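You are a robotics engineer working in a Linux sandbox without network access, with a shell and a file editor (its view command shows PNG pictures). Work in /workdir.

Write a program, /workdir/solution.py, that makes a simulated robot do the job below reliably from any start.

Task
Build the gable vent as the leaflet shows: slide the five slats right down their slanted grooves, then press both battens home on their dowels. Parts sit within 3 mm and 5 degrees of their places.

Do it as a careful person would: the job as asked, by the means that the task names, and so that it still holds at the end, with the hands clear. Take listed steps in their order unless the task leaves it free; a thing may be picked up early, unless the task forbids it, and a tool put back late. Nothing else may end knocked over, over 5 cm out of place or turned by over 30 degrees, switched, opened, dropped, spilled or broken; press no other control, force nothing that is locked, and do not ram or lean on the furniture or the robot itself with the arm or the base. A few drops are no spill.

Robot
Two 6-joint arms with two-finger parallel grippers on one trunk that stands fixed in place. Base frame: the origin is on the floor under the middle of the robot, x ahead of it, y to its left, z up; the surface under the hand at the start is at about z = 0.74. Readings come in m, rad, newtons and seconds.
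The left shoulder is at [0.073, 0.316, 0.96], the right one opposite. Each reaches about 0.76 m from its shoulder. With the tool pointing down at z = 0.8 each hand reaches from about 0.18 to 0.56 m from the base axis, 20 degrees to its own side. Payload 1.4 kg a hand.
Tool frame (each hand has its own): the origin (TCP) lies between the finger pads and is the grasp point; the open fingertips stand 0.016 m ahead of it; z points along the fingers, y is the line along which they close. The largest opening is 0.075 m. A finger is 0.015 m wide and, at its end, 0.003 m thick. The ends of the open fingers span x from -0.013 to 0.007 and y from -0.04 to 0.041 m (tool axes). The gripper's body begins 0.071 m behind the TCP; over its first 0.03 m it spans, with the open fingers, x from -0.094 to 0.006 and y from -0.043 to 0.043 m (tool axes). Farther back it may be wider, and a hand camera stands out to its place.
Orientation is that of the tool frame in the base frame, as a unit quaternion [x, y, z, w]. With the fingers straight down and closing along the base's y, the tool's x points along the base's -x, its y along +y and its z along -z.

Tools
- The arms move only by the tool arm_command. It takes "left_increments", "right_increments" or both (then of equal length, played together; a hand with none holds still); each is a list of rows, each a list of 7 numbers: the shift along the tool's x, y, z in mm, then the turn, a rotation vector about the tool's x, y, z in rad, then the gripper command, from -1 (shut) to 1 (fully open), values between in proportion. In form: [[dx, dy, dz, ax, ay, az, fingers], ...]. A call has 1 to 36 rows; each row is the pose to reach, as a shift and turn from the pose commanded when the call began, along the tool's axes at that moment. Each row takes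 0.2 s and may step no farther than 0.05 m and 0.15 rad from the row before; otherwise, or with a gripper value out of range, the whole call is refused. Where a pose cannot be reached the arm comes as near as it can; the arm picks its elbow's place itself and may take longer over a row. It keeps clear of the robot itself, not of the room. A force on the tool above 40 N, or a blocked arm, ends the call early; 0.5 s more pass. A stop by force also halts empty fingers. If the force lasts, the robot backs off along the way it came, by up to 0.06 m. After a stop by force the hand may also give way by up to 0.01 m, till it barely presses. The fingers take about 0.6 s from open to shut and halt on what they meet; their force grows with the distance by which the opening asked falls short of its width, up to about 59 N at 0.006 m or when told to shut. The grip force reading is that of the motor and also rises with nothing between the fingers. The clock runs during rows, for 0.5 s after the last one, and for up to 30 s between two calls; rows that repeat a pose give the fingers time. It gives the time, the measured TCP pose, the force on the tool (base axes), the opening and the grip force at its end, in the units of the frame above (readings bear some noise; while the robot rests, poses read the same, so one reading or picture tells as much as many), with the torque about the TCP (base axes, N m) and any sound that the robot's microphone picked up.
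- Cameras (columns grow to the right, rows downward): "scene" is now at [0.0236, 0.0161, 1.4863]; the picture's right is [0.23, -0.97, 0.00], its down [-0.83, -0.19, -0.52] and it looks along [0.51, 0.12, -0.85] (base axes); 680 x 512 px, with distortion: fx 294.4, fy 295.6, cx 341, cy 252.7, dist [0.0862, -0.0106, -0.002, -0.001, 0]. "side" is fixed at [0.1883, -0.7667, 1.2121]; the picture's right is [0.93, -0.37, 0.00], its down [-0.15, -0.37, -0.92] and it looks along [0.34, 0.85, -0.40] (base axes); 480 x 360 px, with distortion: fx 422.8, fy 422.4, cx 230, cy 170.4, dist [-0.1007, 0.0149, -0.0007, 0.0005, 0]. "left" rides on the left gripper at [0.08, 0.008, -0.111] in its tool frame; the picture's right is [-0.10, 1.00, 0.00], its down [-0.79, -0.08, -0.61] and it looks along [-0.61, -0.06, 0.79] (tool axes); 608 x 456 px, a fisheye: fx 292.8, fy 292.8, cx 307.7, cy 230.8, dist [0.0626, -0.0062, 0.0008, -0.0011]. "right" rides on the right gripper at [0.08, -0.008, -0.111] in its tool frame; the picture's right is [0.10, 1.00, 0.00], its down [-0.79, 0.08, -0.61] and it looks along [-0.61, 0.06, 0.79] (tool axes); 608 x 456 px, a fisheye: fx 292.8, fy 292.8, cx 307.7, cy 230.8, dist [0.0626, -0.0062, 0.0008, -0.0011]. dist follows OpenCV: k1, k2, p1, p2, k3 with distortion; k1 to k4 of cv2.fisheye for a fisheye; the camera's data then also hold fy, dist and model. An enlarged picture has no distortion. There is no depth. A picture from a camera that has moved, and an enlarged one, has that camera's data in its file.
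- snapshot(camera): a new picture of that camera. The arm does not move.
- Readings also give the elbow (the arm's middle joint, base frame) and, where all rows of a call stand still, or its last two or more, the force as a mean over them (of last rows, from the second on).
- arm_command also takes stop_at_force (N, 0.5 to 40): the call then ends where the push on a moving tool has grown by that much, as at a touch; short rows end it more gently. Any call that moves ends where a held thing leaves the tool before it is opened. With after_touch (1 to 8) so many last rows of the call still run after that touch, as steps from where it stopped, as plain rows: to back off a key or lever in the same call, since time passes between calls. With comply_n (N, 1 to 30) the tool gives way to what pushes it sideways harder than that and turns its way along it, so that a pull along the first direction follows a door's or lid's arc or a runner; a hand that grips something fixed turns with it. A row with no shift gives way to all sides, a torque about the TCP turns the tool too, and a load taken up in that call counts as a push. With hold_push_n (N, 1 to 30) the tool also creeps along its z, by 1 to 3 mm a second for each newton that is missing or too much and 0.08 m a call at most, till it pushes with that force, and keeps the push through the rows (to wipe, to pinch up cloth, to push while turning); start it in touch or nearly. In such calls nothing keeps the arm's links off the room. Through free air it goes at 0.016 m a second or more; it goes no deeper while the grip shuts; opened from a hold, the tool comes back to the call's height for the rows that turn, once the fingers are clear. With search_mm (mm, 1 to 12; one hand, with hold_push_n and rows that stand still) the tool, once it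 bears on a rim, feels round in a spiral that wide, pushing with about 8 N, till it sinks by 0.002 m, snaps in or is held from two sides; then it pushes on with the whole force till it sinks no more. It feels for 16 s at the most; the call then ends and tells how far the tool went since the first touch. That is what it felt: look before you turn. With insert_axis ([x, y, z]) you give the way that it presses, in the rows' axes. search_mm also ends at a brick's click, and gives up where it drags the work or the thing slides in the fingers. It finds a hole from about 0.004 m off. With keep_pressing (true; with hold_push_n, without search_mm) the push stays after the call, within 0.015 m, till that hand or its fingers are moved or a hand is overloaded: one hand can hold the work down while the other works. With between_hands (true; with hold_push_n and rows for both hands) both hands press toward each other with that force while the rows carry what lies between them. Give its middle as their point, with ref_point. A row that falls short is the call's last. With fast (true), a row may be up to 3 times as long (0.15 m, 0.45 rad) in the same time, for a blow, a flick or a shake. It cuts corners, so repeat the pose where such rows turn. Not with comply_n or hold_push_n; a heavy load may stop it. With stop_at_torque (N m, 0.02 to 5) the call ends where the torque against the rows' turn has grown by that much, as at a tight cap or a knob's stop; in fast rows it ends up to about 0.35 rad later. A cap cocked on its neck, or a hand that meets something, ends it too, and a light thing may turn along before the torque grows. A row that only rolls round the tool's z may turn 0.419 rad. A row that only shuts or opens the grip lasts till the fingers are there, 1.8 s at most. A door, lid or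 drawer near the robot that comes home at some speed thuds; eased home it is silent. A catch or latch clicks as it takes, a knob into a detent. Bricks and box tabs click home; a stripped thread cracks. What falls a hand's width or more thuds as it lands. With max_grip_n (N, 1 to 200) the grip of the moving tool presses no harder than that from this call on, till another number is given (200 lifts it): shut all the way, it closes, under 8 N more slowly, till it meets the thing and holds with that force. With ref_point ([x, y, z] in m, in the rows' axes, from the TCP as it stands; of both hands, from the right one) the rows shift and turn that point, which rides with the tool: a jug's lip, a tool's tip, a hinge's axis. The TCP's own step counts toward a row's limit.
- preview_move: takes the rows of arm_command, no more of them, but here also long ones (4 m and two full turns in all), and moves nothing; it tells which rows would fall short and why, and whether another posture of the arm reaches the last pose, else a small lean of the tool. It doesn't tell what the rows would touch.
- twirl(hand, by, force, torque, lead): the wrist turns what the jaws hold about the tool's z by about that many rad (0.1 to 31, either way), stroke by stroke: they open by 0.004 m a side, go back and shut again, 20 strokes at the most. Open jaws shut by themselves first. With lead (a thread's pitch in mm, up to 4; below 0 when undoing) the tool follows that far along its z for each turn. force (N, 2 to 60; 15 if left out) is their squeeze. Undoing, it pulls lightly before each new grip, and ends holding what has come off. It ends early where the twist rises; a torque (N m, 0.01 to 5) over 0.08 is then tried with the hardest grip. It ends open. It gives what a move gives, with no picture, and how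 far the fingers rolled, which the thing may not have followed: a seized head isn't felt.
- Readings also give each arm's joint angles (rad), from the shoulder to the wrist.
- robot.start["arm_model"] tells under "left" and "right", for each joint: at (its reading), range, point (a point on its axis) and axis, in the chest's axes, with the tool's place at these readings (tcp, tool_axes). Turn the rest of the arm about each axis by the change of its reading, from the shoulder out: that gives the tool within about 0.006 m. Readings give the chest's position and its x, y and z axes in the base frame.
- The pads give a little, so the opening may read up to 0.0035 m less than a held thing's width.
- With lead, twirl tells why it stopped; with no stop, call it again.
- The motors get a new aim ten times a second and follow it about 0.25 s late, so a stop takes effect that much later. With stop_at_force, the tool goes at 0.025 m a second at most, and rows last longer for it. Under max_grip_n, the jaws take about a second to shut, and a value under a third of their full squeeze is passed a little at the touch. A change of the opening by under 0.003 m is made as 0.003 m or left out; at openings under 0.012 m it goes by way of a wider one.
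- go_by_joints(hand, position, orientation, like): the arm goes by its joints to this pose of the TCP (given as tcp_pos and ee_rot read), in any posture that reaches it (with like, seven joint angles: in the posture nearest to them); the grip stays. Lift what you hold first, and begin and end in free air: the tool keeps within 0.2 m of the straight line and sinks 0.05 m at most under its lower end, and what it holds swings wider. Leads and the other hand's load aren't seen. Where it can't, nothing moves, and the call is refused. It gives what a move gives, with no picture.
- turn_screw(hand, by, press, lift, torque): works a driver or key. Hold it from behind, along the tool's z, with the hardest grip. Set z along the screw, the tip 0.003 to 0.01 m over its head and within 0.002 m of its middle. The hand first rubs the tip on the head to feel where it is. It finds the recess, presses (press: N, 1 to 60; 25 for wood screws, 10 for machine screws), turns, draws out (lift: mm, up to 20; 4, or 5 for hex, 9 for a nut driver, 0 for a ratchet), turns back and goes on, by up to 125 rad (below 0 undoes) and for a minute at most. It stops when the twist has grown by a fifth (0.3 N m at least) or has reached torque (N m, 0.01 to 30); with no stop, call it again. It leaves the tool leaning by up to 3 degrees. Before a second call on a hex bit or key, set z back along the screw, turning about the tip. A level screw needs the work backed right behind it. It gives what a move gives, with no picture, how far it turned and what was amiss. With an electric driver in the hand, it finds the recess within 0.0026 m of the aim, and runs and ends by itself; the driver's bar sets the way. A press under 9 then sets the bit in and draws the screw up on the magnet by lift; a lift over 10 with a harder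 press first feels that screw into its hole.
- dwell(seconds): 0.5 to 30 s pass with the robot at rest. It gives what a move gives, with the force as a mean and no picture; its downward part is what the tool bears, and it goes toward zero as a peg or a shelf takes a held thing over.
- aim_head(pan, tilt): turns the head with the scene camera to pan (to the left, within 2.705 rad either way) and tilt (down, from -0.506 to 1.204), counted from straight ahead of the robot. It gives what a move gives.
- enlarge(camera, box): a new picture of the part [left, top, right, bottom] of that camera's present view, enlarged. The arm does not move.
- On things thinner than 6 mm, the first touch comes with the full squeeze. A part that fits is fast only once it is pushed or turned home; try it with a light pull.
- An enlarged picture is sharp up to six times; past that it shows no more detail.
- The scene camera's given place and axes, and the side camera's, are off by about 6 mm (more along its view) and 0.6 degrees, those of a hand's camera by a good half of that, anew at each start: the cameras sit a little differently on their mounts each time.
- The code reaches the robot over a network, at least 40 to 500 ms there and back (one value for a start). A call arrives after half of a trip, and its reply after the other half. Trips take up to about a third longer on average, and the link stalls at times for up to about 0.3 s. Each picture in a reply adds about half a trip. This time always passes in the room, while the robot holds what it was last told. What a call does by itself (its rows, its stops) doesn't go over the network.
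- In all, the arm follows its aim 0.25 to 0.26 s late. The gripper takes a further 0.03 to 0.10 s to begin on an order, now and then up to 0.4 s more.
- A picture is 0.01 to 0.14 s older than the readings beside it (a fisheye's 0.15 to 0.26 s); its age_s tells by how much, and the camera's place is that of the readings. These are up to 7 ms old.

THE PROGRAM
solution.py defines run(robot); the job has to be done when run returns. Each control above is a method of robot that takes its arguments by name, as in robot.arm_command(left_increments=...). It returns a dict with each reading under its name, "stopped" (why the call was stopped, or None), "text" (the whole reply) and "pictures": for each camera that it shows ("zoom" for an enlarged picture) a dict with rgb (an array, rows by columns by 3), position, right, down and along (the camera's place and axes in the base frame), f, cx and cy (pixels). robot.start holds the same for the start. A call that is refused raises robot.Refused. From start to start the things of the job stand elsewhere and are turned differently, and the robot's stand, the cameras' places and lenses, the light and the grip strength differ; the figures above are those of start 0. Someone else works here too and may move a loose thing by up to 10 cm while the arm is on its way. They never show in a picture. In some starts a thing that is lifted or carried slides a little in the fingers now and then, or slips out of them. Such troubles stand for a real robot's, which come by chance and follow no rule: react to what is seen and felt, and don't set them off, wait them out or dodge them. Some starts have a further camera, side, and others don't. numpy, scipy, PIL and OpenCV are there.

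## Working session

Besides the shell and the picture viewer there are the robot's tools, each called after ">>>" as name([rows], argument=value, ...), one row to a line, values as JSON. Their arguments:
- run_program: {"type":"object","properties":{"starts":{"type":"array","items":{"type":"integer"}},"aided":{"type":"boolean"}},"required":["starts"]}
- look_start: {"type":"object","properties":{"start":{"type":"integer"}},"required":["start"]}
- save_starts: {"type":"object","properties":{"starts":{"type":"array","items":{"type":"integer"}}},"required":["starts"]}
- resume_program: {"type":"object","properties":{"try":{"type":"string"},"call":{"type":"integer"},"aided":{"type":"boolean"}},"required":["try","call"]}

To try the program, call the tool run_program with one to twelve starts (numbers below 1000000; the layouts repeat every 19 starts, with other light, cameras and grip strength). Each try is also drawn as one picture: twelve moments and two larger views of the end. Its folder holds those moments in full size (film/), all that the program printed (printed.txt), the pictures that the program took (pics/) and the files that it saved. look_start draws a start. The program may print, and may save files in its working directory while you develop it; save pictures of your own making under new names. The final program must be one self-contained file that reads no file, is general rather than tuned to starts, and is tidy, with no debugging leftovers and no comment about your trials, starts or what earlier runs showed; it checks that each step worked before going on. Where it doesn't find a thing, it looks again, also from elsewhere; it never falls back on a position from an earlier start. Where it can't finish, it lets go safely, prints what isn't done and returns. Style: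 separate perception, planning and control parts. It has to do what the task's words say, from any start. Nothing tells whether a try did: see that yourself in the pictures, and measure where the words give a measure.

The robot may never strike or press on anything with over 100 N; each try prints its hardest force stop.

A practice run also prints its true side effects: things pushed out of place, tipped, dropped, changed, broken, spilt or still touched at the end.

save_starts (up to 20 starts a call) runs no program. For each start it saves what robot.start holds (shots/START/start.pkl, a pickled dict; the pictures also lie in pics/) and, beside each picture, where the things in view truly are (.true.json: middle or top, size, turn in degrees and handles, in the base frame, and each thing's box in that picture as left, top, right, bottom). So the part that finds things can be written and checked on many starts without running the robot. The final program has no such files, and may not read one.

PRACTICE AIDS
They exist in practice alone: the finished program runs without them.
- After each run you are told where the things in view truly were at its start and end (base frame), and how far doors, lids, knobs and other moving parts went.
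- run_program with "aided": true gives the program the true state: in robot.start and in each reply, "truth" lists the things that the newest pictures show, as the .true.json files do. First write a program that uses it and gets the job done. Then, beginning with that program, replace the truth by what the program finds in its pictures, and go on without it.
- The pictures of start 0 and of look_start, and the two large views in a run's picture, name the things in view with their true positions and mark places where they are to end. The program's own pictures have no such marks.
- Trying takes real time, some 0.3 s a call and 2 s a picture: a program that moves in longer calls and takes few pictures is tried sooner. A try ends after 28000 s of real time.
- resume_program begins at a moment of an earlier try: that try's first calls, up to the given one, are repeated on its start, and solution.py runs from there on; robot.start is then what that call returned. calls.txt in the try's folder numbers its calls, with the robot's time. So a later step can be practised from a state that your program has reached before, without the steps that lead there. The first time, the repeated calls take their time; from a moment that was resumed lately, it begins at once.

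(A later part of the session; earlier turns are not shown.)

```bash
cd /workdir && cat src/f_bench.py
```

```text
# =============================================================================
# Perception: what stands where on the bench
# =============================================================================

SEEN = 0.58          # the support from which a body counts as seen
ENOUGH_EDGES = 12    # with less than this in view, nothing is concluded
STILL = on_bench(1 * MM, 0.3 * DEG)
NUDGED = on_bench(4 * MM, 1.5 * DEG)
ASKEW = (8 * MM, 4 * MM, 4 * MM, 5 * DEG, 2.5 * DEG, 2.5 * DEG)
UNMOVED = spreads(0.4 * MM, 0.08 * DEG)
IN_HAND = (3 * MM, 0.5 * MM, 3 * MM, 0.7 * DEG, 2 * DEG, 0.4 * DEG)
SLID = (8 * MM, 0.5 * MM, 6 * MM, 0.7 * DEG, 5 * DEG, 0.4 * DEG)
IN_SLOT = (2 * MM, 2.5 * MM, 0, 4.5 * DEG, 0, 0.4 * DEG)
IN_GROOVE = (1 * MM, 0.3 * MM, 8 * MM, 0.3 * DEG, 2.5 * DEG, 0.1 * DEG)
HALF_IN = (2 * MM, 1.5 * MM, 14 * MM, 3 * DEG, 2.5 * DEG, 0.3 * DEG)
ON_DOWELS = (0.4 * MM, 0.4 * MM, 4 * MM, 1 * DEG, 1.5 * DEG, 0.15 * DEG)


class Bench:
    """The world model, and the looking that keeps it up to date."""

    AREA = (0.22, -0.75), (0.82, 0.75)
    WORK_DEPTH = 0.40

    def __init__(self, rig):
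        self.rig = rig
        self.frame = Body(FRAME, shift(z=FRAME_TOP))
        self.rack = Body(RACK, flat(0, 0, RACK_SLAT_Z, -90 * DEG))
        self.slats = [Body(SLAT, rack_slot(slot), base=self.rack) for slot in range(GROOVES)]
        self.battens = [Body(BATTEN, shift(z=BATTEN_Z)) for _ in range(2)]
        self.found = []
        self.fallen = None   # a slat or a batten that has fallen and may lie in any way
        self.head, self.wide_view = None, None
        self.front = None
        for arm in rig.arms:
            arm.lens = self._lens_place(arm, rig.robot.start['pictures'][arm.side])

    @staticmethod
    def _lens_place(arm, data):
        """Finds where a hand camera sits on its gripper from the way that it sees the open fingers."""
        reported = inverse(arm.reading) @ reported_place(data)
        lens = Estimate(reported, spreads(3.5 * MM, 0.35 * DEG))
        scene = Scene([Picture(data, lens, matter=darkness)], [Body(FINGERS, np.eye(4))])
        scene.search(lens)
        scene.refine([lens])
        return Estimate(lens.pose if scene.support()[0] > 0.7 else reported, base=arm.hand)

    def bodies(self):
        everything = [self.frame, self.rack, *self.slats, *self.battens]
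        return [body for body in everything if any(body.rides_on(root) for root in self.found) or self.is_held(body)]

    def is_held(self, body):
        return any(body.rides_on(arm.hand) for arm in self.rig.arms)

    def riders(self, root):
        return [body for body in (self.frame, *self.slats, *self.battens) if body.rides_on(root)]

    def racked(self):
        """The slats that stand in the rack, from the nearest to the farthest."""
        return sorted(self.riders(self.rack), key=lambda slat: slat.local[1, 3])

    def empty_slots(self):
        slots = [rack_slot(slot) for slot in range(GROOVES)]
        return [slot for slot in slots if all(abs(slat.local[1, 3] - slot[1, 3]) > RACK_PITCH / 2 for slat in self.racked())]

    def fitted(self):
        """The parts on the frame, each with its groove or stile."""
        return {part: int(np.sign(part.local[0, 3])) if part.shape is BATTEN
                else round((part.local - slat_seat(0))[1:3, 3].sum() / GROOVE_PITCH)
                for part in self.slats + self.battens if part.base is self.frame}

    def seat(self, part):
        return (slat_seat if part.shape is SLAT else batten_seat)(self.fitted()[part])

    def empty_grooves(self):
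        """In the leaflet's order."""
        return [groove for groove in reversed(range(GROOVES)) if groove not in map(self.fitted().get, self.slats)]

    def empty_stiles(self):
        return [stile for stile in (-1, 1) if stile not in map(self.fitted().get, self.battens)]

    def set_free(self, part):
        """Notes that a part is neither in a hand nor at a known place."""
        self.found = [root for root in self.found if root is not part]
        for arm in self.rig.arms:
            arm.load = None if arm.load is part else arm.load

    def take_up(self, arm, part, hold):
        """Notes that a hand has a part, with the tool at `hold` in the part's axes."""
        self.set_free(part)
        self.fallen = None if part is self.fallen else self.fallen
        part.base, part.local = arm.hand, inverse(hold)
        arm.load, arm.held_gap = part, arm.gap

    def put_down(self, part, base, local):
        self.set_free(part)
        part.base, part.local = base, local
        if base is None:
            self.found.append(part)

    def lose(self, part):
        """Notes that a part has fallen: it is taken to lie below its last place until it has been found."""
        self.set_free(part)
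        self.fallen = self.fallen if part is self.frame else part
        part.base, part.local = None, level(part.pose, FRAME_TOP if part is self.frame else BATTEN_Z)

    def hand_picture(self, arm):
        data = self.rig.call('snapshot', camera=arm.side)['pictures'][arm.side]
        arm.hand.loosen(UNMOVED if arm.is_placed else arm.calibration.spread(arm.joints))
        return Picture(data, arm.lens, self.rig.screens())

    def head_picture(self, low, high):
        """An enlarged picture of a part of the bench."""
        corners = self.wide_view.pixels(box_corners((*low, BENCH_Z), (*high, BENCH_Z + 0.09)))
        box = np.clip([corners.min(0), corners.max(0)], 0, self.wide_view.size - 1).astype(int).ravel().tolist()
        return Picture(self.rig.call('enlarge', camera='scene', box=box)['pictures']['zoom'], self.head, self.rig.screens())

    def head_pictures(self):
        (near, right), (far, left) = self.AREA
        edges = np.linspace(right, left, 5)
        return [self.head_picture((near + 0.06, a), (far - 0.06, b)) for a, b in zip(edges, edges[1:])]

    def aim_head(self):
        self.rig.call('aim_head', pan=0.0, tilt=1.0)
        data = self.rig.call('snapshot', camera='scene')['pictures']['scene']
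        self.head = Estimate(reported_place(data), (4 * MM, 4 * MM, 7 * MM) + (0.5 * DEG,) * 3)
        self.wide_view = Picture(data, self.head)

    def measure_front(self):
        """The bench's front edge is where the picture gets darker toward the robot all along a line."""
        xs, ys = np.arange(0.2, 0.42, 2 * MM), np.linspace(-0.35, 0.35, 70)
        grid = np.stack(np.meshgrid(xs, ys, [BENCH_Z]), -1)[:, :, 0]
        brightness = np.log(self.wide_view.sample(self.wide_view.pixels(grid))[..., 1] + 20)
        self.front = xs[2 + np.argmax(np.percentile(brightness[:, 4:] - brightness[:, :-4], 30, axis=0))]

    def find(self, root, pictures, reach=None, also=(), least=SEEN):
        """Seeks a thing that rests on the bench, anywhere or within reach of its last place.
        The estimates in `also` are refined along with it. Returns whether it was found with more than the `least` support."""
        riders = self.riders(root)
        known = [body for body in self.bodies() if not body.rides_on(root)]
        middle, points, outward = top_outline(root, riders)
        low, high = np.array(self.AREA)
        if reach is not None:
            span = reach + np.hypot(*np.abs(points).max(0))
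            low, high = np.maximum(low, middle[:2, 3] - span), np.minimum(high, middle[:2, 3] + span)
        scene = Scene(pictures, known + riders + [root] * (root not in riders))
        estimates = [root, *also]
        before, results = [estimate.local for estimate in estimates], []
        for x, y, yaw in PlanView(pictures, middle[2, 3], low, high, known).matches(points, outward, 5):
            for angle in yaw + np.array([0, np.pi]):
                turned = abs(wrap(angle - yaw_of(middle)))
                if turned > np.pi / 2 and not (root is self.frame and len(riders) == 1):
                    continue
                for estimate, local in zip(estimates, before):
                    estimate.local = local
                root.local = flat(x, y, middle[2, 3], angle) @ inverse(middle) @ root.local
                root.loosen(on_bench(6 * MM, 2 * DEG))
                scene.refine(estimates, riders, reaches=(8, 6, 4, 3, 2, 2))
                share, expected = scene.support(riders)
                results.append((share * min(1, expected / ENOUGH_EDGES), [estimate.local for estimate in estimates]))
        share, places = max(results, key=lambda result: result[0])
        for estimate, local in zip(estimates, places if share > least else before):
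            estimate.local = local
        root.loosen(NUDGED)
        if share > least and root not in self.found:
            self.found.append(root)
        note('find', root, share, [round(r[0], 2) for r in results])
        return share > least

    def seek(self, root, pictures, also=()):
        """Seeks a missing thing that stands flat on the bench, wherever that may be. Returns whether it was found."""
        if root is not self.fallen:
            return self.find(root, pictures, also=also)
        if root.shape is BATTEN and self.find(root, pictures, least=0.88):
            self.fallen = None
        return self.fallen is None

    def find_fallen(self, pictures, spot):
        """Seeks the fallen part at the places that are made for it, and then in any pose near a spot."""
        part = self.fallen
        if part.shape is SLAT:
            places = [(self.rack, slot, (12 * MM, *IN_SLOT[1:])) for slot in self.empty_slots()]
            places += [(self.frame, slat_seat(groove) @ shift(z=height), spread) for groove in self.empty_grooves()[:1]
                       for height, spread in ((0, IN_GROOVE), (35 * MM, HALF_IN))]
        else:
            places = [(self.frame, batten_seat(stile), ON_DOWELS) for stile in self.empty_stiles()]
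        scene = Scene(pictures, self.bodies() + [part])
        dump(self, pictures, spot)
        if self.try_places(scene, part, places, 0.8):
            self.fallen = None
            return True
        hints = Swarm(Scene(pictures, self.bodies()), part.shape).places(spot[:2], 0.16, 6)
        if self.try_places(scene, part, [(None, hint, ASKEW) for hint in hints], 0.65):
            self.found.append(part)
        return part in self.found

    @staticmethod
    def try_places(scene, part, places, least):
        """Seeks a part around each of some (base, pose on that, spread) and puts it at the best place, if that has
        more than the `least` support. Returns whether there was one."""
        results = [(least, part.base, part.local)]
        for part.base, part.local, spread in places:
            scene.search(part.loosen(spread), [part])
            share, expected = scene.support([part])
            results.append((share * min(1, expected / ENOUGH_EDGES), part.base, part.local))
        share, part.base, part.local = max(results, key=lambda result: result[0])
        note('places', part, md(to_vector(inverse(level(part.pose, 0)) @ part.pose))[3:], [round(r[0], 2) for r in results])
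        return share > least

    def missing(self):
        roots = [self.frame, self.rack] + [part for part in self.slats + self.battens if part.base is None]
        return [root for root in roots if root not in self.found and self.riders(root)]

    def survey(self):
        """Checks on everything with the head camera and seeks what is missing. Learns how this camera truly stands."""
        if self.fallen is not None:
            self.lose(self.fallen)
        pictures = self.head_pictures()
        scene = Scene(pictures, self.bodies())
        for root in list(self.found):
            scene.refine([root.loosen(NUDGED)], self.riders(root))
            share, expected = scene.support(self.riders(root)) if self.riders(root) else (0, 0)
            root.local = root.prior
            note('survey', root, share, expected)
            if expected > ENOUGH_EDGES and share < 0.5:
                self.found.remove(root)
            elif expected > ENOUGH_EDGES and share < 0.88:
                self.find(root, pictures, 0.13, least=share + 0.08)
        for root in self.missing():
            if self.seek(root, pictures, also=[] if self.found else [self.head]) and self.front is None:
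                for other in self.found:
                    other.loosen(on_bench(20 * MM, 3 * DEG))
                Scene(pictures, self.bodies()).refine([self.head, *self.found])

    def look(self, arms, loose=(), learn=True):
        """Places the hands by what their cameras see, and refines the `loose` (estimate, spread) pairs with them.
        Returns the scene."""
        pictures = [self.hand_picture(arm) for arm in arms]
        scene = Scene(pictures, self.bodies())
        resting = [body for body in scene.bodies if not self.is_held(body)]
        placed, shifted = [], False
        for arm, picture in zip(arms, pictures):
            if not arm.is_placed:
                scene.search(arm.hand, resting, [picture])
            shifted |= scene.search_wider(arm.hand, Calibration.WIDEST, resting, [picture])
            if any(self.bears_out(scene, self.riders(root), [picture]) for root in self.found):
                placed.append(arm)
            else:
                arm.hand.local = arm.hand.prior
        for root in self.found:
            root.loosen(NUDGED if shifted else STILL)
        for estimate, spread in loose:
            scene.search(estimate.loosen(spread), self.riders(estimate))
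        for arm in placed:
            if arm.load is not None and len(placed) > 1 and not arm.is_placed:
                scene.search(arm.hand)
        estimates = [estimate for estimate, _ in loose]
        estimates += [root for root in self.found if root not in estimates and self.bears_out(scene, self.riders(root))]
        bodies = [body for body in scene.bodies if any(body.rides_on(estimate) for estimate in estimates)]
        scene.refine(estimates + [arm.hand for arm in placed], bodies)
        if any([scene.slide(arm.load) for arm in placed if arm.load in estimates]):
            note('slid')
            scene.refine(estimates + [arm.hand for arm in placed], bodies)
        for arm in placed:
            arm.sighted(learn)
        if shifted: note('shifted')
        watch(scene, arms, placed, estimates)
        return scene

    def inspect(self, arms, root, loose=(), again=True):
        """Looks at a thing that is worked on. If it isn't where it was, it counts as missing and the step has to be
        begun `again`; or else it is sought nearby."""
        before = [estimate.local for estimate, _ in loose]
        scene = self.look(arms, loose)
        parts = self.riders(root) if root is self.rack else [root]
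        for slat in parts if root is self.rack else ():
            if self.belies(scene, slat, 0.65):
                scene.search(slat.loosen(IN_SLOT), [slat])
        if any(self.belies(scene, part) for part in parts) or self.fits_elsewhere(scene, root):
            for (estimate, _), local in zip(loose, before):
                estimate.local = local
            if again or not self.find(root, scene.pictures, 0.13):
                self.found = [other for other in self.found if other is not root]
                raise Setback('a thing is not where it was')
        return scene

    def fits_elsewhere(self, scene, root):
        """Evenly spaced grooves fit fairly well at a wrong place too, so a middling fit is put to the test."""
        return (root is self.frame and self.belies(scene, root, 0.72)
                and self.find(root, scene.pictures, 0.13, least=scene.support([root])[0] + 0.15))

    @staticmethod
    def belies(scene, body, least=0.5):
        share, expected = scene.support([body])
        return expected > ENOUGH_EDGES and share < least

    @staticmethod
    def bears_out(scene, bodies, pictures=None, least=SEEN):
        share, expected = scene.support(bodies, pictures) if bodies else (0, 0)
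        return share > least and expected > ENOUGH_EDGES
```

```bash
cd /workdir && cat src/g_plan.py
```

```text
# =============================================================================
# Planning: clearance, paths and places to look from
# =============================================================================

FINGERS_DOWN = turn('y', np.pi)
THINGS_TOP = BENCH_Z + 0.09


@functools.lru_cache(None)
def skin_of(solids, spacing):
    return np.vstack([solid.skin(spacing) for solid in solids])


def nearest(points, obstacles, least=0.05):
    """The least distance from points to (pose, solid) pairs, if it is under `least`."""
    for place, solid in obstacles:
        corners = apply(place, solid.corners)
        near = points[np.all((points > corners.min(0) - least) & (points < corners.max(0) + least), 1)]
        if len(near):
            least = min(least, solid.distance(apply(inverse(place), near)).min())
    return least


def gap_to_stand(points):
    return np.maximum(points[..., 0] - STAND_FRONT, points[..., 2] - STAND_TOP)


def in_sight(cameras, point):
    """For each pose of a hand camera, whether a point lies in the part of its picture that the gripper leaves free."""
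    x, y, z = unit(np.einsum('nji,nj->ni', cameras[:, :3, :3], point - cameras[:, :3, 3])).T
    return (y > -0.65) & (y < np.minimum(np.abs(x) - 0.17, 0.45)) & (z > 0.57)


class Space:
    """Answers where an arm and its load may go."""

    GAP = 20 * MM     # kept to everything on a long way
    BERTH = 35 * MM   # kept to the other arm on top of that
    # Where the gripper, its camera and the wrist stand out farthest, in the tool's axes.
    EXTREMES = np.array([(-95, -45, -71), (-95, 45, -71), (100, 0, -113), (-44, 0, -170), (-44, 0, -270)]) * MM

    def __init__(self, bench):
        self.bench, self.rig = bench, bench.rig
        self.random = np.random.default_rng(0)
        self.setbacks = 0   # in a row

    def strain(self, arm, tools):
        """How hard tool poses are for an arm: 0 where it has room to spare, infinite where it can't take them."""
        room = arm.room_at(tools)
        extremes = apply_each(tools, self.EXTREMES)
        gap = (np.minimum(gap_to_stand(extremes), extremes[..., 0] - TRUNK_FRONT) - (0, 0, 0.02, 0.04, 0.04)).min(-1)
        cost = sum(slope * np.maximum(enough - room, 0) for enough, slope in ((0.35, 4), (0.25, 6), (0.14, 40)))
        return np.where((room < 0.07) | (gap < 10 * MM), np.inf, cost + 25 * np.maximum(0.04 - gap, 0))

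    def whims(self, shape):
        """Random costs that grow with the setbacks, so that a choice which has failed isn't made again and again."""
        return 0.2 * self.setbacks * self.random.normal(size=shape)

    def resting(self):
        return [(body.pose, solid) for body in self.bench.bodies() if not self.bench.is_held(body) for solid in body.shape.solids]

    def far_limit(self):
        """Nothing goes farther back than the parts lie or the work needs: the leaflet stands there."""
        return max([self.bench.front + self.bench.WORK_DEPTH]
                   + [apply(place, solid.corners)[:, 0].max() + 10 * MM for place, solid in self.resting()])

    def carried(self, arm):
        """Surface points of the arm's load, in the tool's axes."""
        points = [apply(inverse(arm.pose) @ body.pose, skin_of(tuple(body.shape.solids), 9 * MM))
                  for body in self.bench.bodies() if body.rides_on(arm.hand)]
        return np.vstack(points + [np.zeros((0, 3))])

    def partner(self, arm):
        """The other arm and its load as obstacles."""
        other = self.rig.other(arm)
        load = [(body, solid) for body in self.bench.bodies() if body.rides_on(other.hand) for solid in body.shape.solids]
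        return [(estimate.pose, solid) for estimate, solid in other.solids() + load]

    def gauge(self, arm, partner=None, berth=BERTH):
        """A function that gives the least gap which the arm keeps at given joint readings."""
        things, partner, far = self.resting(), partner or self.partner(arm), self.far_limit()
        floor = THINGS_TOP if self.bench.missing() else BENCH_Z
        gripper = gripper_solids(round(max(arm.gap, arm.opening), 3))
        on_tool = np.vstack([skin_of(tuple(gripper[:4]), 16 * MM), skin_of(tuple(gripper[4:]), 8 * MM), self.carried(arm)])

        def clearance(joints):
            links = [apply(place, skin_of((solid,), 35 * MM)) for place, solid in zip(arm.calibration.links(joints), LINKS)]
            hand = apply(arm.calibration.tool(joints), on_tool)
            points = np.vstack([hand, *links[1:]])
            return min(points[:, 2].min() - floor, far + 20 * MM - points[:, 0].max(),
                       gap_to_stand(points).min(), hand[:, 0].min() - TRUNK_FRONT,
                       nearest(points[points[:, 2] < THINGS_TOP + 0.05], things),
                       nearest(np.vstack([points, links[0]]), partner, berth + 0.03) - berth)

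        return clearance

    def route(self, arm, target):
        """Joint readings that lead to a tool pose, or None. Paths grow from both ends until two of them meet."""
        start, goal, clearance = arm.joints, arm.calibration.joints(target), self.gauge(arm)
        tight = [(end, clearance(end) - 2 * MM) for end in (start, goal)]
        if arm.calibration.room(goal) < 0 or tight[1][1] < -2 * MM:
            return None

        def steps(a, b):
            return np.linspace(a, b, int(np.abs(b - a).max() / 0.04) + 2)[1:]

        def free(a, b):
            return all(clearance(q) >= min(self.GAP, *(gap + 0.04 * np.abs(q - end).max() for end, gap in tight))
                       for q in self.random.permutation(steps(a, b)))

        trees, refusals = ([[start]], [[goal]]), 0
        for attempt in range(240):
            grown, other = trees[attempt % 2], trees[1 - attempt % 2]
            path = grown[self.random.integers(len(grown))]
            if attempt:
                via = self._stray(arm, path[-1], other[0][0], 0.2 + attempt / 100)
                if arm.calibration.room(via) < 0.06 or not free(path[-1], via):
                    continue
                path = path + [via]
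                grown.append(path)
            rest = min(other, key=lambda p: np.linalg.norm(p[-1] - path[-1]))
            if free(path[-1], rest[-1]):
                corners = (path + rest[::-1])[::-1 if attempt % 2 else 1]
                for index in reversed(range(1, len(corners) - 1)):
                    if not refusals and free(corners[index - 1], corners[index + 1]):
                        del corners[index]
                if arm.may_follow(np.vstack(list(map(steps, corners, corners[1:])))):
                    return corners[1:]
                refusals += 1
                if refusals > 3:
                    break
        return None

    def _stray(self, arm, joints, toward, boldness):
        """Joint readings near the given ones: the hand higher up, or drawn in and part of the way on."""
        if self.random.random() < 0.3:
            return arm.calibration.joints(self.above(arm, arm.calibration.tool(joints), self.random.uniform(0.03, 0.1)))
        tuck = self.random.uniform(0, 0.5) * np.array([0, -1, 0.6, 0.3, 0, 0])
        return joints + self.random.uniform(0, 0.7) * (toward - joints) + tuck + self.random.normal(size=6) * 0.25 * boldness

    @staticmethod
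    def above(arm, tool, rise):
        """A pose over the given one, drawn back toward the shoulder as far as the arm's reach asks for."""
        inward = unit((arm.model.base - tool[:3, 3]) * (1, 1, 0))
        places = np.array([shift(*(inward * back + (0, 0, rise))) for back in np.linspace(0, 0.75 * rise, 7)]) @ tool
        return places[np.argmax(np.minimum(arm.room_at(places), min(0.25, arm.room_at(tool)) - 0.02))]

    @staticmethod
    def aside(arm):
        """Where a hand is out of the way and out of the head camera's view of the bench."""
        return shift(0.29, -0.52 * arm.model.sign, 1.0) @ turn('y', -10 * DEG) @ FINGERS_DOWN

    def viewpoints(self, arm, spot, toward, distance, landmarks=(), keep_clear=(), berth=BERTH):
        """Differing tool poses, best first, from which the hand camera sees a spot from about the direction `toward`.
        `landmarks` are (point, cost of not seeing it) pairs."""
        partner = list(keep_clear) or self.partner(arm)
        offsets = np.array([(turn('z', a) @ turn('y', b))[:3, 2] for b in np.arange(0, 61, 12) * DEG
                            for a in np.linspace(0, 2 * np.pi, int(12 * np.sin(b) / 0.4) + 1, endpoint=False)])
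        scales = np.repeat((0.85, 1.0, 1.2, 1.45, 1.7), len(offsets))
        offsets = np.tile(offsets, (5, 1))
        right = unit(np.cross((0.1, 1.0, 0.0), -offsets))
        eyes = np.array([pose(np.c_[r, np.cross(-o, r), -o], spot + o * distance * s) for r, o, s in zip(right, offsets, scales)])
        costs = np.arccos(np.clip(offsets @ unit(np.array(toward)), -1, 1)) + 1.5 * np.abs(np.log(scales))
        costs += self.whims(costs.shape)
        # How far the spot lies over and beside the picture's middle.
        glances = np.array([(18, 0), (30, 0), (8, 0), (-4, 0), (22, -18), (22, 18), (5, -30), (5, 30)]) * DEG
        aims = turn('z', np.arange(0, 360, 15) * DEG)[:, None] @ turn('y', -glances[:, 1]) @ turn('x', -glances[:, 0])
        cameras = (eyes[:, None] @ aims.reshape(-1, 4, 4)).reshape(-1, 4, 4)
        eye = np.arange(len(cameras)) // (len(cameras) // len(eyes))
        tools = cameras @ inverse(arm.lens.local)
        joints = arm.calibration.joints(tools)
        room = arm.calibration.room(joints)
        cameras, eye, tools, joints, room = (values[room > 0.12] for values in (cameras, eye, tools, joints, room))
        costs = costs[eye] + 1.5 * np.maximum(0.35 - room, 0) + 0.08 * np.abs(joints - arm.joints).max(1)
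        for point, cost in [(spot, 0.3), *landmarks]:
            hidden = np.any([solid.hides(apply(inverse(place), point), apply(inverse(place), eyes[:, :3, 3]), 0)
                             for place, solid in partner], 0)
            costs += cost * (hidden[eye] | ~in_sight(cameras, point))
        clearance, given = self.gauge(arm, partner, berth), []
        for batch in np.array_split(np.argsort(costs), len(costs) // 500 + 1):
            for index in batch[self._may_pass(arm, joints[batch], partner, berth + self.GAP)][:40]:
                if all(np.abs(joints[index] - other).max() > 0.4 for other in given) and clearance(joints[index]) > self.GAP:
                    given.append(joints[index])
                    yield tools[index]

    @staticmethod
    def _may_pass(arm, joints, obstacles, gap):
        """A rough test for many joint readings at once: the indices of those at which the arm's corners keep the gap."""
        places = [*arm.calibration.links(joints)[1:], *[arm.calibration.tool(joints)] * 5]
        solids = [*LINKS[1:], *gripper_solids(FULL_OPENING)[:3], *gripper_solids(FULL_OPENING)[4::4]]
        points = np.concatenate([apply_each(place, solid.corners) for place, solid in zip(places, solids)], 1)
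        index = np.flatnonzero(points[..., 2].min(1) > BENCH_Z)
        for place, solid in obstacles:
            index = index[solid.distance(apply(inverse(place), points[index])).min(1) > gap]
        return index
```

```bash
cd /workdir && cat src/h_grips.py
```

```text
# =============================================================================
# Planning: how to hold the parts, and where the frame and the rack have to stand
# =============================================================================

FINGERTIP = 17 * MM
SLAT_GRIP_Z = SLAT_SIZE[2] / 2 - 4 * MM
BATTEN_GRIP_Z = 21 * MM - BATTEN_SIZE[2] / 2
WALL_GRIP_Z = -16 * MM
POISED, LET_GO = 120 * MM, np.arange(14, 44, 3) * MM   # heights of a slat over its seat, along the groove
# One corner dips into its groove and is pushed against the groove's back; then the other end follows.
SLAT_ENTRY = ((110.5 * MM, 58 * MM, 5 * DEG), (110.5 * MM, 36 * MM, 5 * DEG), (118.5 * MM, 36 * MM, 5 * DEG),
              (118 * MM, 30 * MM, 2 * DEG), (116 * MM, 24 * MM, 0, -1 * MM), (114 * MM, 18 * MM, 0, 0))
SLAT_RELEASE_OPENING = 18 * MM
PLAY = 18 * MM   # how much wider than a part the fingers stand as they go round it
SLAT_SLANT, BATTEN_SLANT = 4 * DEG, 9 * DEG


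def holds(offsets, height, leans):
    """Tool poses in the axes of a part that lies along x and is taken from above, and how awkward each one is."""
    pairs = list(itertools.product(np.array(offsets) * MM, np.array(leans) * DEG))
    return (np.array([shift(offset, 0, height) @ turn('y', lean) @ FINGERS_DOWN for offset, lean in pairs]),
            np.array([abs(offset) / 0.1 + abs(lean) / (60 * DEG) for offset, lean in pairs]))


SLAT_HOLDS = holds((0, -30, 30), SLAT_GRIP_Z, (0, -10, 10, -20))
BATTEN_HOLDS = holds((0, -30, 30, -60, 60), BATTEN_GRIP_Z, (0, -12, 12, -24, 24))
WALL_HOLDS = holds((0, -40, 40, -80, 80), WALL_GRIP_Z, (0, -20, 20))
PUSHES = np.array([shift(offset * MM) @ turn('x', tilt * DEG) @ turn('y', lean * DEG) @ turn('z', yaw * DEG) @ FINGERS_DOWN
                   for offset, tilt, lean, yaw in itertools.product(range(-105, 106, 15), (0, -15, 15, -30),
                                                                    (0, -12, 12, -24, 24), range(0, 360, 90))])
# Poses in the air over the bench at which a part may pass from hand to hand.
MEETINGS = np.array([flat(x, y, z, yaw * DEG) @ turn('y', pitch * DEG) for x, y, z, yaw, pitch in itertools.product(
    (0.36, 0.42, 0.48), (-0.1, 0, 0.1), (0.94, 1.0), range(0, 360, 30), (-25, 0, 25))])
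MEETINGS = (MEETINGS[:, None] @ turn('x', np.arange(0, 360, 15) * DEG)).reshape(-1, 4, 4)
APPROACH = shift(z=-75 * MM)
RAILS = [shift(y=side * (FRAME_SIZE[1] - WALL) / 2) for side in (-1, 1)]
STILES = [shift(side * (FRAME_SIZE[0] - WALL) / 2) @ turn('z', 90 * DEG) for side in (-1, 1)]


def face_of(hold):
    """Which of a part's faces a tool pose in its axes comes from; 0 is the top."""
    return int(np.argmin(FACES[:, :3, 2] @ hold[:3, 2]))


def size_from(face, part):
    """A part's length, width and thickness for a hand that comes from that face."""
    return part.shape.size @ np.abs(FACES[face, :3, :3])


def opening_for(width):
    return min(round(width + PLAY, 3), FULL_OPENING)


def slat_entry(side, outward, height, roll, across=-1.8 * MM):
    """A slat's pose in its seat's axes, given by the lower corner of the end that goes in first."""
    return (shift(side * outward, across, height) @ turn('y', side * roll)
            @ shift(-side * SLAT_SIZE[0] / 2, 0, SLAT_SIZE[2] / 2))


def cheapest(options, costs):
    if not np.isfinite(costs).any():
        raise Setback('a step is out of reach')
    return options[np.unravel_index(np.argmin(costs), costs.shape)]


def release_height(groove, hold):
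    """How far over its seat a slat has to be let go for the gripper to stay clear of the frame."""
    points = skin_of(tuple(gripper_solids(SLAT_RELEASE_OPENING)), 5 * MM)
    walls = [(np.eye(4), solid) for solid in FRAME.solids]
    return next((height for height in LET_GO
                 if nearest(apply(slat_seat(groove) @ shift(z=height) @ hold, points), walls) > 4 * MM), LET_GO[-1])


def footprint(body, over=0.0):
    """Points that cover in plan what of a body stands higher than `over` on the bench."""
    points = apply(body.pose, skin_of(tuple(body.shape.solids), 30 * MM))
    points = points[points[:, 2] > BENCH_Z + over]
    return points[np.unique(np.round(points[:, :2] / (8 * MM)), axis=0, return_index=True)[1]]


def outline_gaps(frames, points):
    """For each frame pose, the distance in plan from the frame to the nearest of the points."""
    gaps = np.full(len(frames), np.inf)
    for point in points:
        local = np.einsum('nji,nj->ni', frames[:, :2, :2], point[:2] - frames[:, :2, 3])
        gaps = np.minimum(gaps, (np.abs(local) - FRAME_SIZE[:2] / 2).max(1))
    return gaps


def crowding(part, tools, width, boxes, size):
    """The cost of the open gripper's nearness to a box on the bench: poses of the box x tool poses in the part's axes."""
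    points = apply_each(tools, skin_of(tuple(gripper_solids(width + PLAY)), 12 * MM))
    low = np.ma.masked_where(points[..., 2:].repeat(2, -1) > BENCH_Z + size[2] + 4 * MM - part.pose[2, 3], points[..., :2])
    least, most = (np.reshape(bound(-2).filled(0), (-1, 2)) for bound in (low.min, low.max))
    boxes = inverse(part.pose) @ boxes
    offsets, halves, axes = boxes[:, None, :2, 3] - (least + most) / 2, (most - least) / 2, boxes[:, :2, :2]
    gaps = np.maximum(np.abs(offsets) - halves - np.abs(axes)[:, None] @ size[:2] / 2,
                      np.abs(offsets @ axes) - halves @ np.abs(axes) - size[:2] / 2).max(-1)
    return np.where(gaps < 2 * MM, np.inf, 100 * np.maximum(8 * MM - gaps, 0)).reshape(-1, *tools.shape[:-2])


class Planner:
    """Chooses holds, and places for the frame and the rack, so that every step is within the arms' reach."""

    LATER = 2.5             # the cost of a batten that needs a further move of the frame
    MEANWHILE = 6.0         # the cost of holding a batten while the frame is moved
    MOVE = 0.6              # the cost of one move of the frame
    LIFTS = ((40 * MM, 0.0), (110 * MM, 0.7), (0.0, 0.4))

    def __init__(self, space):
        self.space, self.bench, self.rig, self.strain = space, space.bench, space.rig, space.strain
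        self.goals = []   # where the frame has been sent for the sake of the present part

    def fitting(self, arm, seats, stages, usual, fresh):
        """The cost of bringing a part to each seat by way of some poses: seats x holds x the part's two ways round.
        Unless a fresh part is meant, the hold that the arm has on its load is the only one."""
        tools, costs = usual if fresh or arm.load is None else (inverse(arm.load.local)[None], np.zeros(1))
        ways = [seats[:, None, None] @ (stage @ EITHER_END @ tools[:, None]) for stage in stages]
        return np.max([self.strain(arm, way) for way in ways], 0) + costs[:, None]

    def slat_fitting(self, frames, groove):
        stages = shift(z=LET_GO[2]), slat_entry(-1, *SLAT_ENTRY[0]), slat_entry(1, *SLAT_ENTRY[0])
        return self.fitting(self.rig.left, frames @ slat_seat(groove), stages, SLAT_HOLDS, False)

    def batten_fitting(self, frames, stile, fresh=False):
        costs = self.fitting(self.rig.right, frames @ batten_seat(stile), (shift(), shift(z=35 * MM)), BATTEN_HOLDS, fresh)
        return np.minimum(costs, self.MEANWHILE + BATTEN_HOLDS[1][:, None]) if fresh else costs

    def taking(self, arm, place, usual, slant):
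        """The ways to take a resting part with each usual hold, and their costs.
        The fingers may come in askew by `slant`: the part rights itself as they shut."""
        slants, pivot = np.repeat([0, -slant, slant], 2), shift(z=usual[0][0, 2, 3])
        tools = (pivot @ turn('x', slants) @ np.tile(EITHER_END, (3, 1, 1)) @ inverse(pivot))[:, None] @ usual[0]
        costs = np.maximum(self.strain(arm, place @ tools), self.strain(arm, shift(z=25 * MM) @ place @ tools))
        return tools, costs + 3.5 * np.abs(slants)[:, None]

    def slat_holds(self, place, groove):
        """The holds on a slat that stands in the rack, and what it costs to take and fit it with each."""
        tools, costs = self.taking(self.rig.left, place, SLAT_HOLDS, SLAT_SLANT)
        return tools, costs + self.slat_fitting(self.bench.frame.pose[None], groove)[0].min(1)

    def batten_taking(self, batten, frames):
        """The ways to take a batten, and their costs for each frame pose."""
        tools, costs = self.taking(self.rig.right, batten.pose, BATTEN_HOLDS, BATTEN_SLANT)
        other = self.bench.battens[batten is self.bench.battens[0]]
        size = FRAME_SIZE + (0, 0, BATTEN_SIZE[2])
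        if other.base is self.bench.frame:
            frames, size = frames @ shift(np.sign(other.local[0, 3]) * 4.5 * MM), size + (9 * MM, 0, 0)
        elif other.base is None:
            costs = costs + np.minimum(crowding(batten, tools, BATTEN_SIZE[1], other.pose[None], BATTEN_SIZE), 1.0)
        return tools, costs + crowding(batten, tools, BATTEN_SIZE[1], frames, size)

    def batten_hold(self, batten, stile):
        tools, (costs,) = self.batten_taking(batten, self.bench.frame.pose[None])
        return cheapest(tools, costs + self.batten_fitting(self.bench.frame.pose[None], stile, fresh=True)[0].min(1))

    def is_ready(self, arm):
        """Whether an arm holds its load as it has to for fitting it."""
        return arm is self.rig.fitter(arm.load) and face_of(inverse(arm.load.local)) == 0

    def holds_from(self, face, arm, part):
        """Holds on a part from one face, in that face's axes. Their costs include the steps that would have to follow."""
        frame, is_fitter, (_, width, thickness) = self.bench.frame.pose[None], arm is self.rig.fitter(part), size_from(face, part)
        if is_fitter and face == 0:
            costs = ([self.slat_fitting(frame, self.bench.empty_grooves()[0])] if part.shape is SLAT
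                     else [self.batten_fitting(frame, stile, fresh=True) for stile in self.bench.empty_stiles()])
            return (SLAT_HOLDS if part.shape is SLAT else BATTEN_HOLDS)[0], np.minimum(np.min(costs, (0, 1, 3)), 3.0)
        tools, costs = holds((0, -40, 40, -80, 80) if is_fitter else (-60, 60, -85, 85),
                             FINGERTIP + max(4 * MM - thickness / 2, thickness / 2 - 21 * MM), (0, -20, 20))
        return tools, costs + 2 + 2 * is_fitter + 3 * (width + PLAY > FULL_OPENING)

    def picking_up(self, part):
        """The arm and the hold by which a fallen part is best picked up."""
        others, options = [body for body in self.bench.bodies() if body is not part], []
        for arm, face in itertools.product(self.rig.arms, np.flatnonzero((part.pose @ FACES)[:, 2, 2] > 0.3)):
            tools, costs = self.taking(arm, part.pose @ FACES[face], self.holds_from(face, arm, part), BATTEN_SLANT)
            costs = costs + self.holds_from(face, arm, part)[1] + self.space.whims(costs.shape)
            for tool, cost in zip(FACES[face] @ tools[np.isfinite(costs)], costs[np.isfinite(costs)]):
                gap = self._leeway(part.pose @ tool, size_from(face, part)[1], others)
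                options.append((cost + 1000 * max(2 * MM - gap, 0), gap, arm, tool))
        if not any(gap > -4 * MM for _, gap, *_ in options):
            raise Setback('the fallen part lies where no hand gets at it')
        return min(options, key=lambda option: option[0])[2:]

    def meeting(self, giver):
        """The pose in the air at which a load is best passed to the other hand, and the hold by which that one takes it."""
        taker, part, given = self.rig.other(giver), giver.load, inverse(giver.load.local)
        gripper = [(given, solid) for solid in gripper_solids(opening_for(giver.gap))]
        options = [(FACES[face] @ end @ tool, cost, skin_of(tuple(gripper_solids(opening_for(size_from(face, part)[1]))), 12 * MM))
                   for face in ((0,) if taker is self.rig.fitter(part) else (1, 2, 3)) for end in EITHER_END
                   for tool, cost in zip(*self.holds_from(face, taker, part))]
        options = [(tool, cost) for tool, cost, skin in options if nearest(apply(tool, skin), gripper) > 12 * MM]
        tools, costs = np.array([tool for tool, _ in options]).reshape(-1, 4, 4), np.array([cost for _, cost in options])
        strains = np.maximum(self.strain(giver, MEETINGS @ given), self.strain(giver, MEETINGS @ given @ APPROACH))
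        places, strains = MEETINGS[np.isfinite(strains), None], strains[np.isfinite(strains), None]
        costs = costs + strains + np.maximum(self.strain(taker, places @ tools), self.strain(taker, places @ tools @ APPROACH))
        costs = costs + 3 * places[..., 2, 3] + self.space.whims(costs.shape)
        alone = self.space.gauge(giver, taker.solids_at(self.space.aside(taker)))
        for i, j in zip(*np.unravel_index(np.argsort(costs, axis=None)[:300], costs.shape)):
            place, hold = places[i, 0], tools[j]
            if np.isfinite(costs[i, j]) and alone(giver.calibration.joints(place @ given)) > self.space.GAP:
                clearance = self.space.gauge(taker, giver.solids_at(place @ given) + [(place, part.shape.solids[0])])
                if clearance(taker.calibration.joints(place @ hold @ APPROACH)) > 6 * MM:
                    note('meeting', giver.side, costs[i, j], place, md(to_vector(given)), md(to_vector(hold)))
                    return place, hold
        raise Setback('the hands find no place to meet')

    def _pulls(self, frames):
        """For each pull of the rack toward the robot: the pose of its farthest slat, and which frame poses allow it."""
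        rack, slats = self.bench.rack.pose, self.bench.racked()
        outline = apply(inverse(rack), np.vstack([footprint(body) for body in (self.bench.rack, *slats)]))
        allowed = np.ones(len(frames), bool)
        least_gap = np.minimum(12 * MM, outline_gaps(frames, apply(rack, outline)))
        for pull in np.arange(0, 131, 10) * MM:
            moved = rack @ shift(y=-pull)
            if pull:
                on_bench_yet = apply(moved, (0, outline[:, 1].min(), 0))[0] > self.bench.front - 35 * MM
                allowed = allowed & on_bench_yet & (outline_gaps(frames, apply(moved, outline)) >= least_gap)
            yield pull, moved @ slats[-1].local, allowed

    def rack_pull(self, groove):
        """How far the rack should come toward the robot, along its length, for its slats to be within reach."""
        costs = {pull: self.slat_holds(place, groove)[1].min() + 0.4 * (pull > 0) + 4 * pull
                 for pull, place, allowed in self._pulls(self.bench.frame.pose[None]) if allowed[0]}
        return min(costs, key=costs.get)

    def rack_handle(self, distance):
        """The slat by which the rack is best slid that far, and the hold on it."""
        arm, slid = self.rig.left, self.bench.rack.pose @ shift(y=distance)
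        options = []
        for slat in self.bench.racked():
            tools, costs = self.taking(arm, slat.pose, SLAT_HOLDS, SLAT_SLANT)
            costs = np.maximum(costs, self.strain(arm, slid @ slat.local @ tools)) + 2 * SLAT_HOLDS[1]
            options.append((slat, tools, costs + abs(slat.local[1, 3])))
        slat, tools, costs = min(options, key=lambda option: option[2].min())
        return slat, cheapest(tools, costs)

    def slat_supply(self, frames):
        """For each frame pose, the cost of getting at the farthest slat in the rack."""
        cost = np.full(len(frames), np.inf)
        for _, place, allowed in self._pulls(frames):
            taking = (self.taking(self.rig.left, place, SLAT_HOLDS, SLAT_SLANT)[1] + SLAT_HOLDS[1]).min()
            cost = np.where(allowed, np.minimum(cost, taking), cost)
            if taking == 0:
                break
        return cost

    def batten_costs(self, frames, stiles):
        """What it costs to take a batten and put it on a stile: a list of (batten, stile, cost for each frame pose).
        The other batten's cost on the other stile is included."""
        arm, costs = self.rig.right, {}
        battens = [batten for batten in self.bench.battens if batten.base is not self.bench.frame]
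        for batten in battens:
            taking = None if batten is arm.load else self.batten_taking(batten, frames)[1].min(1)
            for stile in stiles:
                fitting = self.batten_fitting(frames, stile, fresh=taking is not None).min(2)
                costs[batten, stile] = (fitting if taking is None else fitting + taking).min(1)
        return [(batten, stile, cost + sum(np.minimum(later, self.LATER) for (b, s), later in costs.items()
                                           if b is not batten and s != stile))
                for (batten, stile), cost in costs.items() if arm.load in (None, batten)]

    def next_batten(self, stiles):
        """The batten to fit next, and its stile. Taking the nearer one first makes room for the frame."""
        frame = self.bench.frame.pose
        return min(self.batten_costs(frame[None], stiles), key=lambda c: c[2][0] + 3 * apart(c[0].pose, frame)[0])[:2]

    def parking(self, arm):
        """Where the arm can best set its load down: a slat in the rack, a batten on a free part of the bench.
        Returns what the part then rides on, and its pose on that."""
        bench, part, face = self.bench, arm.load, face_of(inverse(arm.load.local))
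        if part.shape is SLAT and self.is_ready(arm):
            base, places = bench.rack, np.array(bench.empty_slots())
        else:
            xs, ys, yaws = bench.front + np.arange(0.16, 0.27, 0.05), np.arange(-0.55, 0.56, 0.05), np.arange(-40, 41, 20) * DEG
            base, skin, things = None, skin_of(tuple(part.shape.solids), 20 * MM), self.space.resting()
            places = [flat(x, y, BENCH_Z + size_from(face, part)[2] / 2, yaw) for x, y, yaw in itertools.product(xs, ys, yaws)]
            places = np.array([place for place in places if nearest(apply(place, skin), things) > 40 * MM])
        places = places.reshape(-1, 1, 4, 4) @ EITHER_END @ inverse(FACES[face])
        tools = (places if base is None else base.pose @ places) @ inverse(part.local)
        return base, cheapest(places, self.strain(arm, tools) + self.strain(arm, shift(z=40 * MM) @ tools) + tools[..., 0, 3])

    def pushing(self, part, heights):
        """The arm that can best push a fitted part home with shut fingertips, and its tool's pose in the part's axes.
        A batten is pushed by its higher end; a slat, which would jam, only somewhat nearer to that."""
        frame, slope = self.bench.frame.pose, heights[0] - heights[1]
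        size, spot = (SLAT_SIZE, np.clip(8 * slope, -0.06, 0.06)) if part.shape is SLAT else (BATTEN_SIZE, np.copysign(0.11, slope))
        tools, seat = shift(z=size[2] / 2) @ PUSHES @ shift(z=-FINGERTIP), frame @ self.bench.seat(part)
        costs = np.abs(PUSHES[:, 0, 3] - spot) / 0.06 + np.arccos(-PUSHES[:, 2, 2]) / (40 * DEG)
        costs = np.array([costs + np.max([self.strain(arm, seat @ shift(z=rise) @ tools) for rise in (0, heights.max() + 20 * MM)], 0)
                          if arm.load is None else costs + np.inf for arm in self.rig.arms])
        gripper = skin_of(tuple(gripper_solids(0.0)), 6 * MM)
        others = [(body.pose, solid) for body in self.bench.riders(self.bench.frame) if body is not part for solid in body.shape.solids]
        for side, index in zip(*np.unravel_index(np.argsort(costs, axis=None)[:200], costs.shape)):
            if np.isfinite(costs[side, index]) and nearest(apply(seat @ tools[index], gripper), others) > 4 * MM:
                return self.rig.arms[side], tools[index]
        raise Setback('a part that has to be pushed is out of reach')

    def service(self, frames, grooves, stiles):
        """The cost of the remaining work for each frame pose; infinite where not even its next part can be done."""
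        battens = np.min([cost for *_, cost in self.batten_costs(frames, stiles)], 0) / 2
        if not grooves:
            return battens
        slats = np.max([self.slat_fitting(frames, groove).min((1, 2)) for groove in {grooves[0], grooves[-1]}], 0)
        if self.rig.left.load is None and self.bench.racked():
            slats = slats + self.slat_supply(frames)
        return slats + np.minimum(battens, self.LATER)

    def _neighbours(self):
        return [body for body in self.bench.bodies() if not body.rides_on(self.bench.frame) and not self.bench.is_held(body)]

    def _gaps(self, frames, over=0.0):
        """For each frame pose, the room to spare beside the things that stand higher than `over` on the bench."""
        return outline_gaps(frames, [point for body in self._neighbours() for point in footprint(body, over)])

    @staticmethod
    def _leeway(tool, width, bodies):
        """How far a gripper that is open for a part of that width stays from the bench and the bodies, up to 5 mm."""
        points = apply(tool, skin_of(tuple(gripper_solids(opening_for(width))), 12 * MM))
        least = min(points[:, 2].min() - BENCH_Z, 5 * MM)
        return nearest(points, [(body.pose, solid) for body in bodies for solid in body.shape.solids], least)

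    def _depths(self, frames):
        """How far each frame pose reaches toward the robot and away from it."""
        half = np.abs(frames[:, 0, :2]) @ FRAME_SIZE[:2] / 2
        return frames[:, 0, 3] - half, frames[:, 0, 3] + half

    def _spots(self):
        """Poses at which the frame can be put down, and how tight each one is."""
        spots = np.array([flat(0, y, FRAME_TOP, yaw) for y in np.arange(-0.2, 0.17, 0.01) for yaw in np.arange(-180, 180, 10) * DEG])
        spots[:, 0, 3] = self.bench.front + self._depths(spots)[1]
        spots = np.vstack([shift(margin * MM) @ spots for margin in (-15, -4, 8, 25, 45, 65, 85, 105, 125, 145)])
        spots = spots[self._depths(spots)[1] < self.space.far_limit()]
        gaps = self._gaps(spots)
        tightness = 25 * (np.maximum(30 * MM - gaps, 0) + np.maximum(self.bench.front + 8 * MM - self._depths(spots)[0], 0))
        return spots[gaps > 10 * MM], tightness[gaps > 10 * MM]

    def _way(self, arm, hold, goal, lift):
        """Frame poses from its place to the goal if it can be taken there at that height, else None."""
        start = level(self.bench.frame.pose, FRAME_TOP + lift)
        shares = np.linspace(0, 1, 13)
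        turned = wrap(yaw_of(goal) - yaw_of(start))
        near_limit, far_limit = self.bench.front * (lift == 0), self.space.far_limit() + 10 * MM
        for angle, inward, sideways in itertools.product((turned, turned - np.sign(turned) * 2 * np.pi),
                                                         (0, 0.04, 0.08), (0, -0.03, 0.03)):
            way = start @ turn('z', angle * shares)
            way[:, :2, 3] += np.outer(shares, (goal - start)[:2, 3]) + np.outer(np.abs(np.sin(np.pi * shares)) ** 0.7, (-inward, sideways))
            near, far = self._depths(way)
            if near.min() > min(near_limit, near[0], near[-1]) - 10 * MM and far.max() < far_limit and arm.room_at(way @ hold).min() > 0.1:
                gaps = self._gaps(way, max(lift - 22 * MM, 0))
                if (gaps.min() >= min(15 * MM, gaps[0] - 2 * MM, gaps[-1] - 2 * MM)
                        and all(self._leeway(place @ hold, WALL, self._neighbours()) > 4 * MM for place in (*way[2::2], goal))):
                    return list(way)
        return None

    def frame_move(self, arms, grooves, stiles, thrifty=True, elsewhere=False):
        """The next move of the frame as (arm, hold, poses), or None where it is best left as it stands.
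        With `elsewhere`, its present place has proved to be a bad one."""
        here, loaded = self.bench.frame.pose, len(grooves) < GROOVES
        staying = self.service(here[None], grooves, stiles)[0] + 3 * elsewhere
        if staying < (self.MOVE if thrifty and not loaded else 1.5):
            return None
        spots, tightness = self._spots()
        walls = RAILS if loaded else RAILS + STILES
        grips = [(wall @ end @ tool, self.MOVE + cost) for wall in walls for end in EITHER_END for tool, cost in zip(*WALL_HOLDS)]
        in_the_way = self._neighbours() + [batten for batten in self.bench.battens if batten.base is self.bench.frame]
        choices = [(arm, hold, cost) for hold, cost in grips for arm in arms]
        strains = np.array([self.strain(arm, spots @ hold) + tightness for arm, hold, _ in choices]) / 2
        prices = np.array([cost for *_, cost in choices])[:, None]
        to_go = serving = self.service(spots, grooves, stiles)
        for _ in range(2):
            onward = (strains + prices + (strains + to_go).min(1, keepdims=True, initial=np.inf)).min(0)
            to_go = np.minimum(to_go, onward + 0.3 * (1 + len(self.goals) ** 2))
        distances, turns = apart_in_plan(spots, here)
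        to_go = np.where(turns < 25 * DEG, serving, to_go) + 3 * (elsewhere & (turns < 20 * DEG) & (distances < 40 * MM))
        for distance, angle in (apart_in_plan(spots, goal) for goal in self.goals):
            to_go = to_go + 0.6 * ((distance < 15 * MM) & (angle < 5 * DEG))
        costs = to_go + strains + prices + distances + (1.0 if loaded else 0.05) * turns
        costs = costs + np.array([self.strain(arm, here @ hold) / 2 if self._leeway(here @ hold, WALL, in_the_way) > 4 * MM else np.inf
                                  for arm, hold, _ in choices])[:, None]
        best, least = None, staying
        for index in np.argsort(costs, axis=None)[:400]:
            (arm, hold, _), goal, cost = choices[index // len(spots)], spots[index % len(spots)], costs.flat[index]
            for lift, extra in self.LIFTS[2:] if loaded else self.LIFTS:
                way = self._way(arm, hold, goal, lift) if cost + extra < least else None
                if way is not None:
                    best, least = (arm, hold, way), cost + extra
        self.goals += best[2][-1:] if best else []
        note('frame move', staying, least, best and [best[0].side, best[1], best[2][-1]])
        return best
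```

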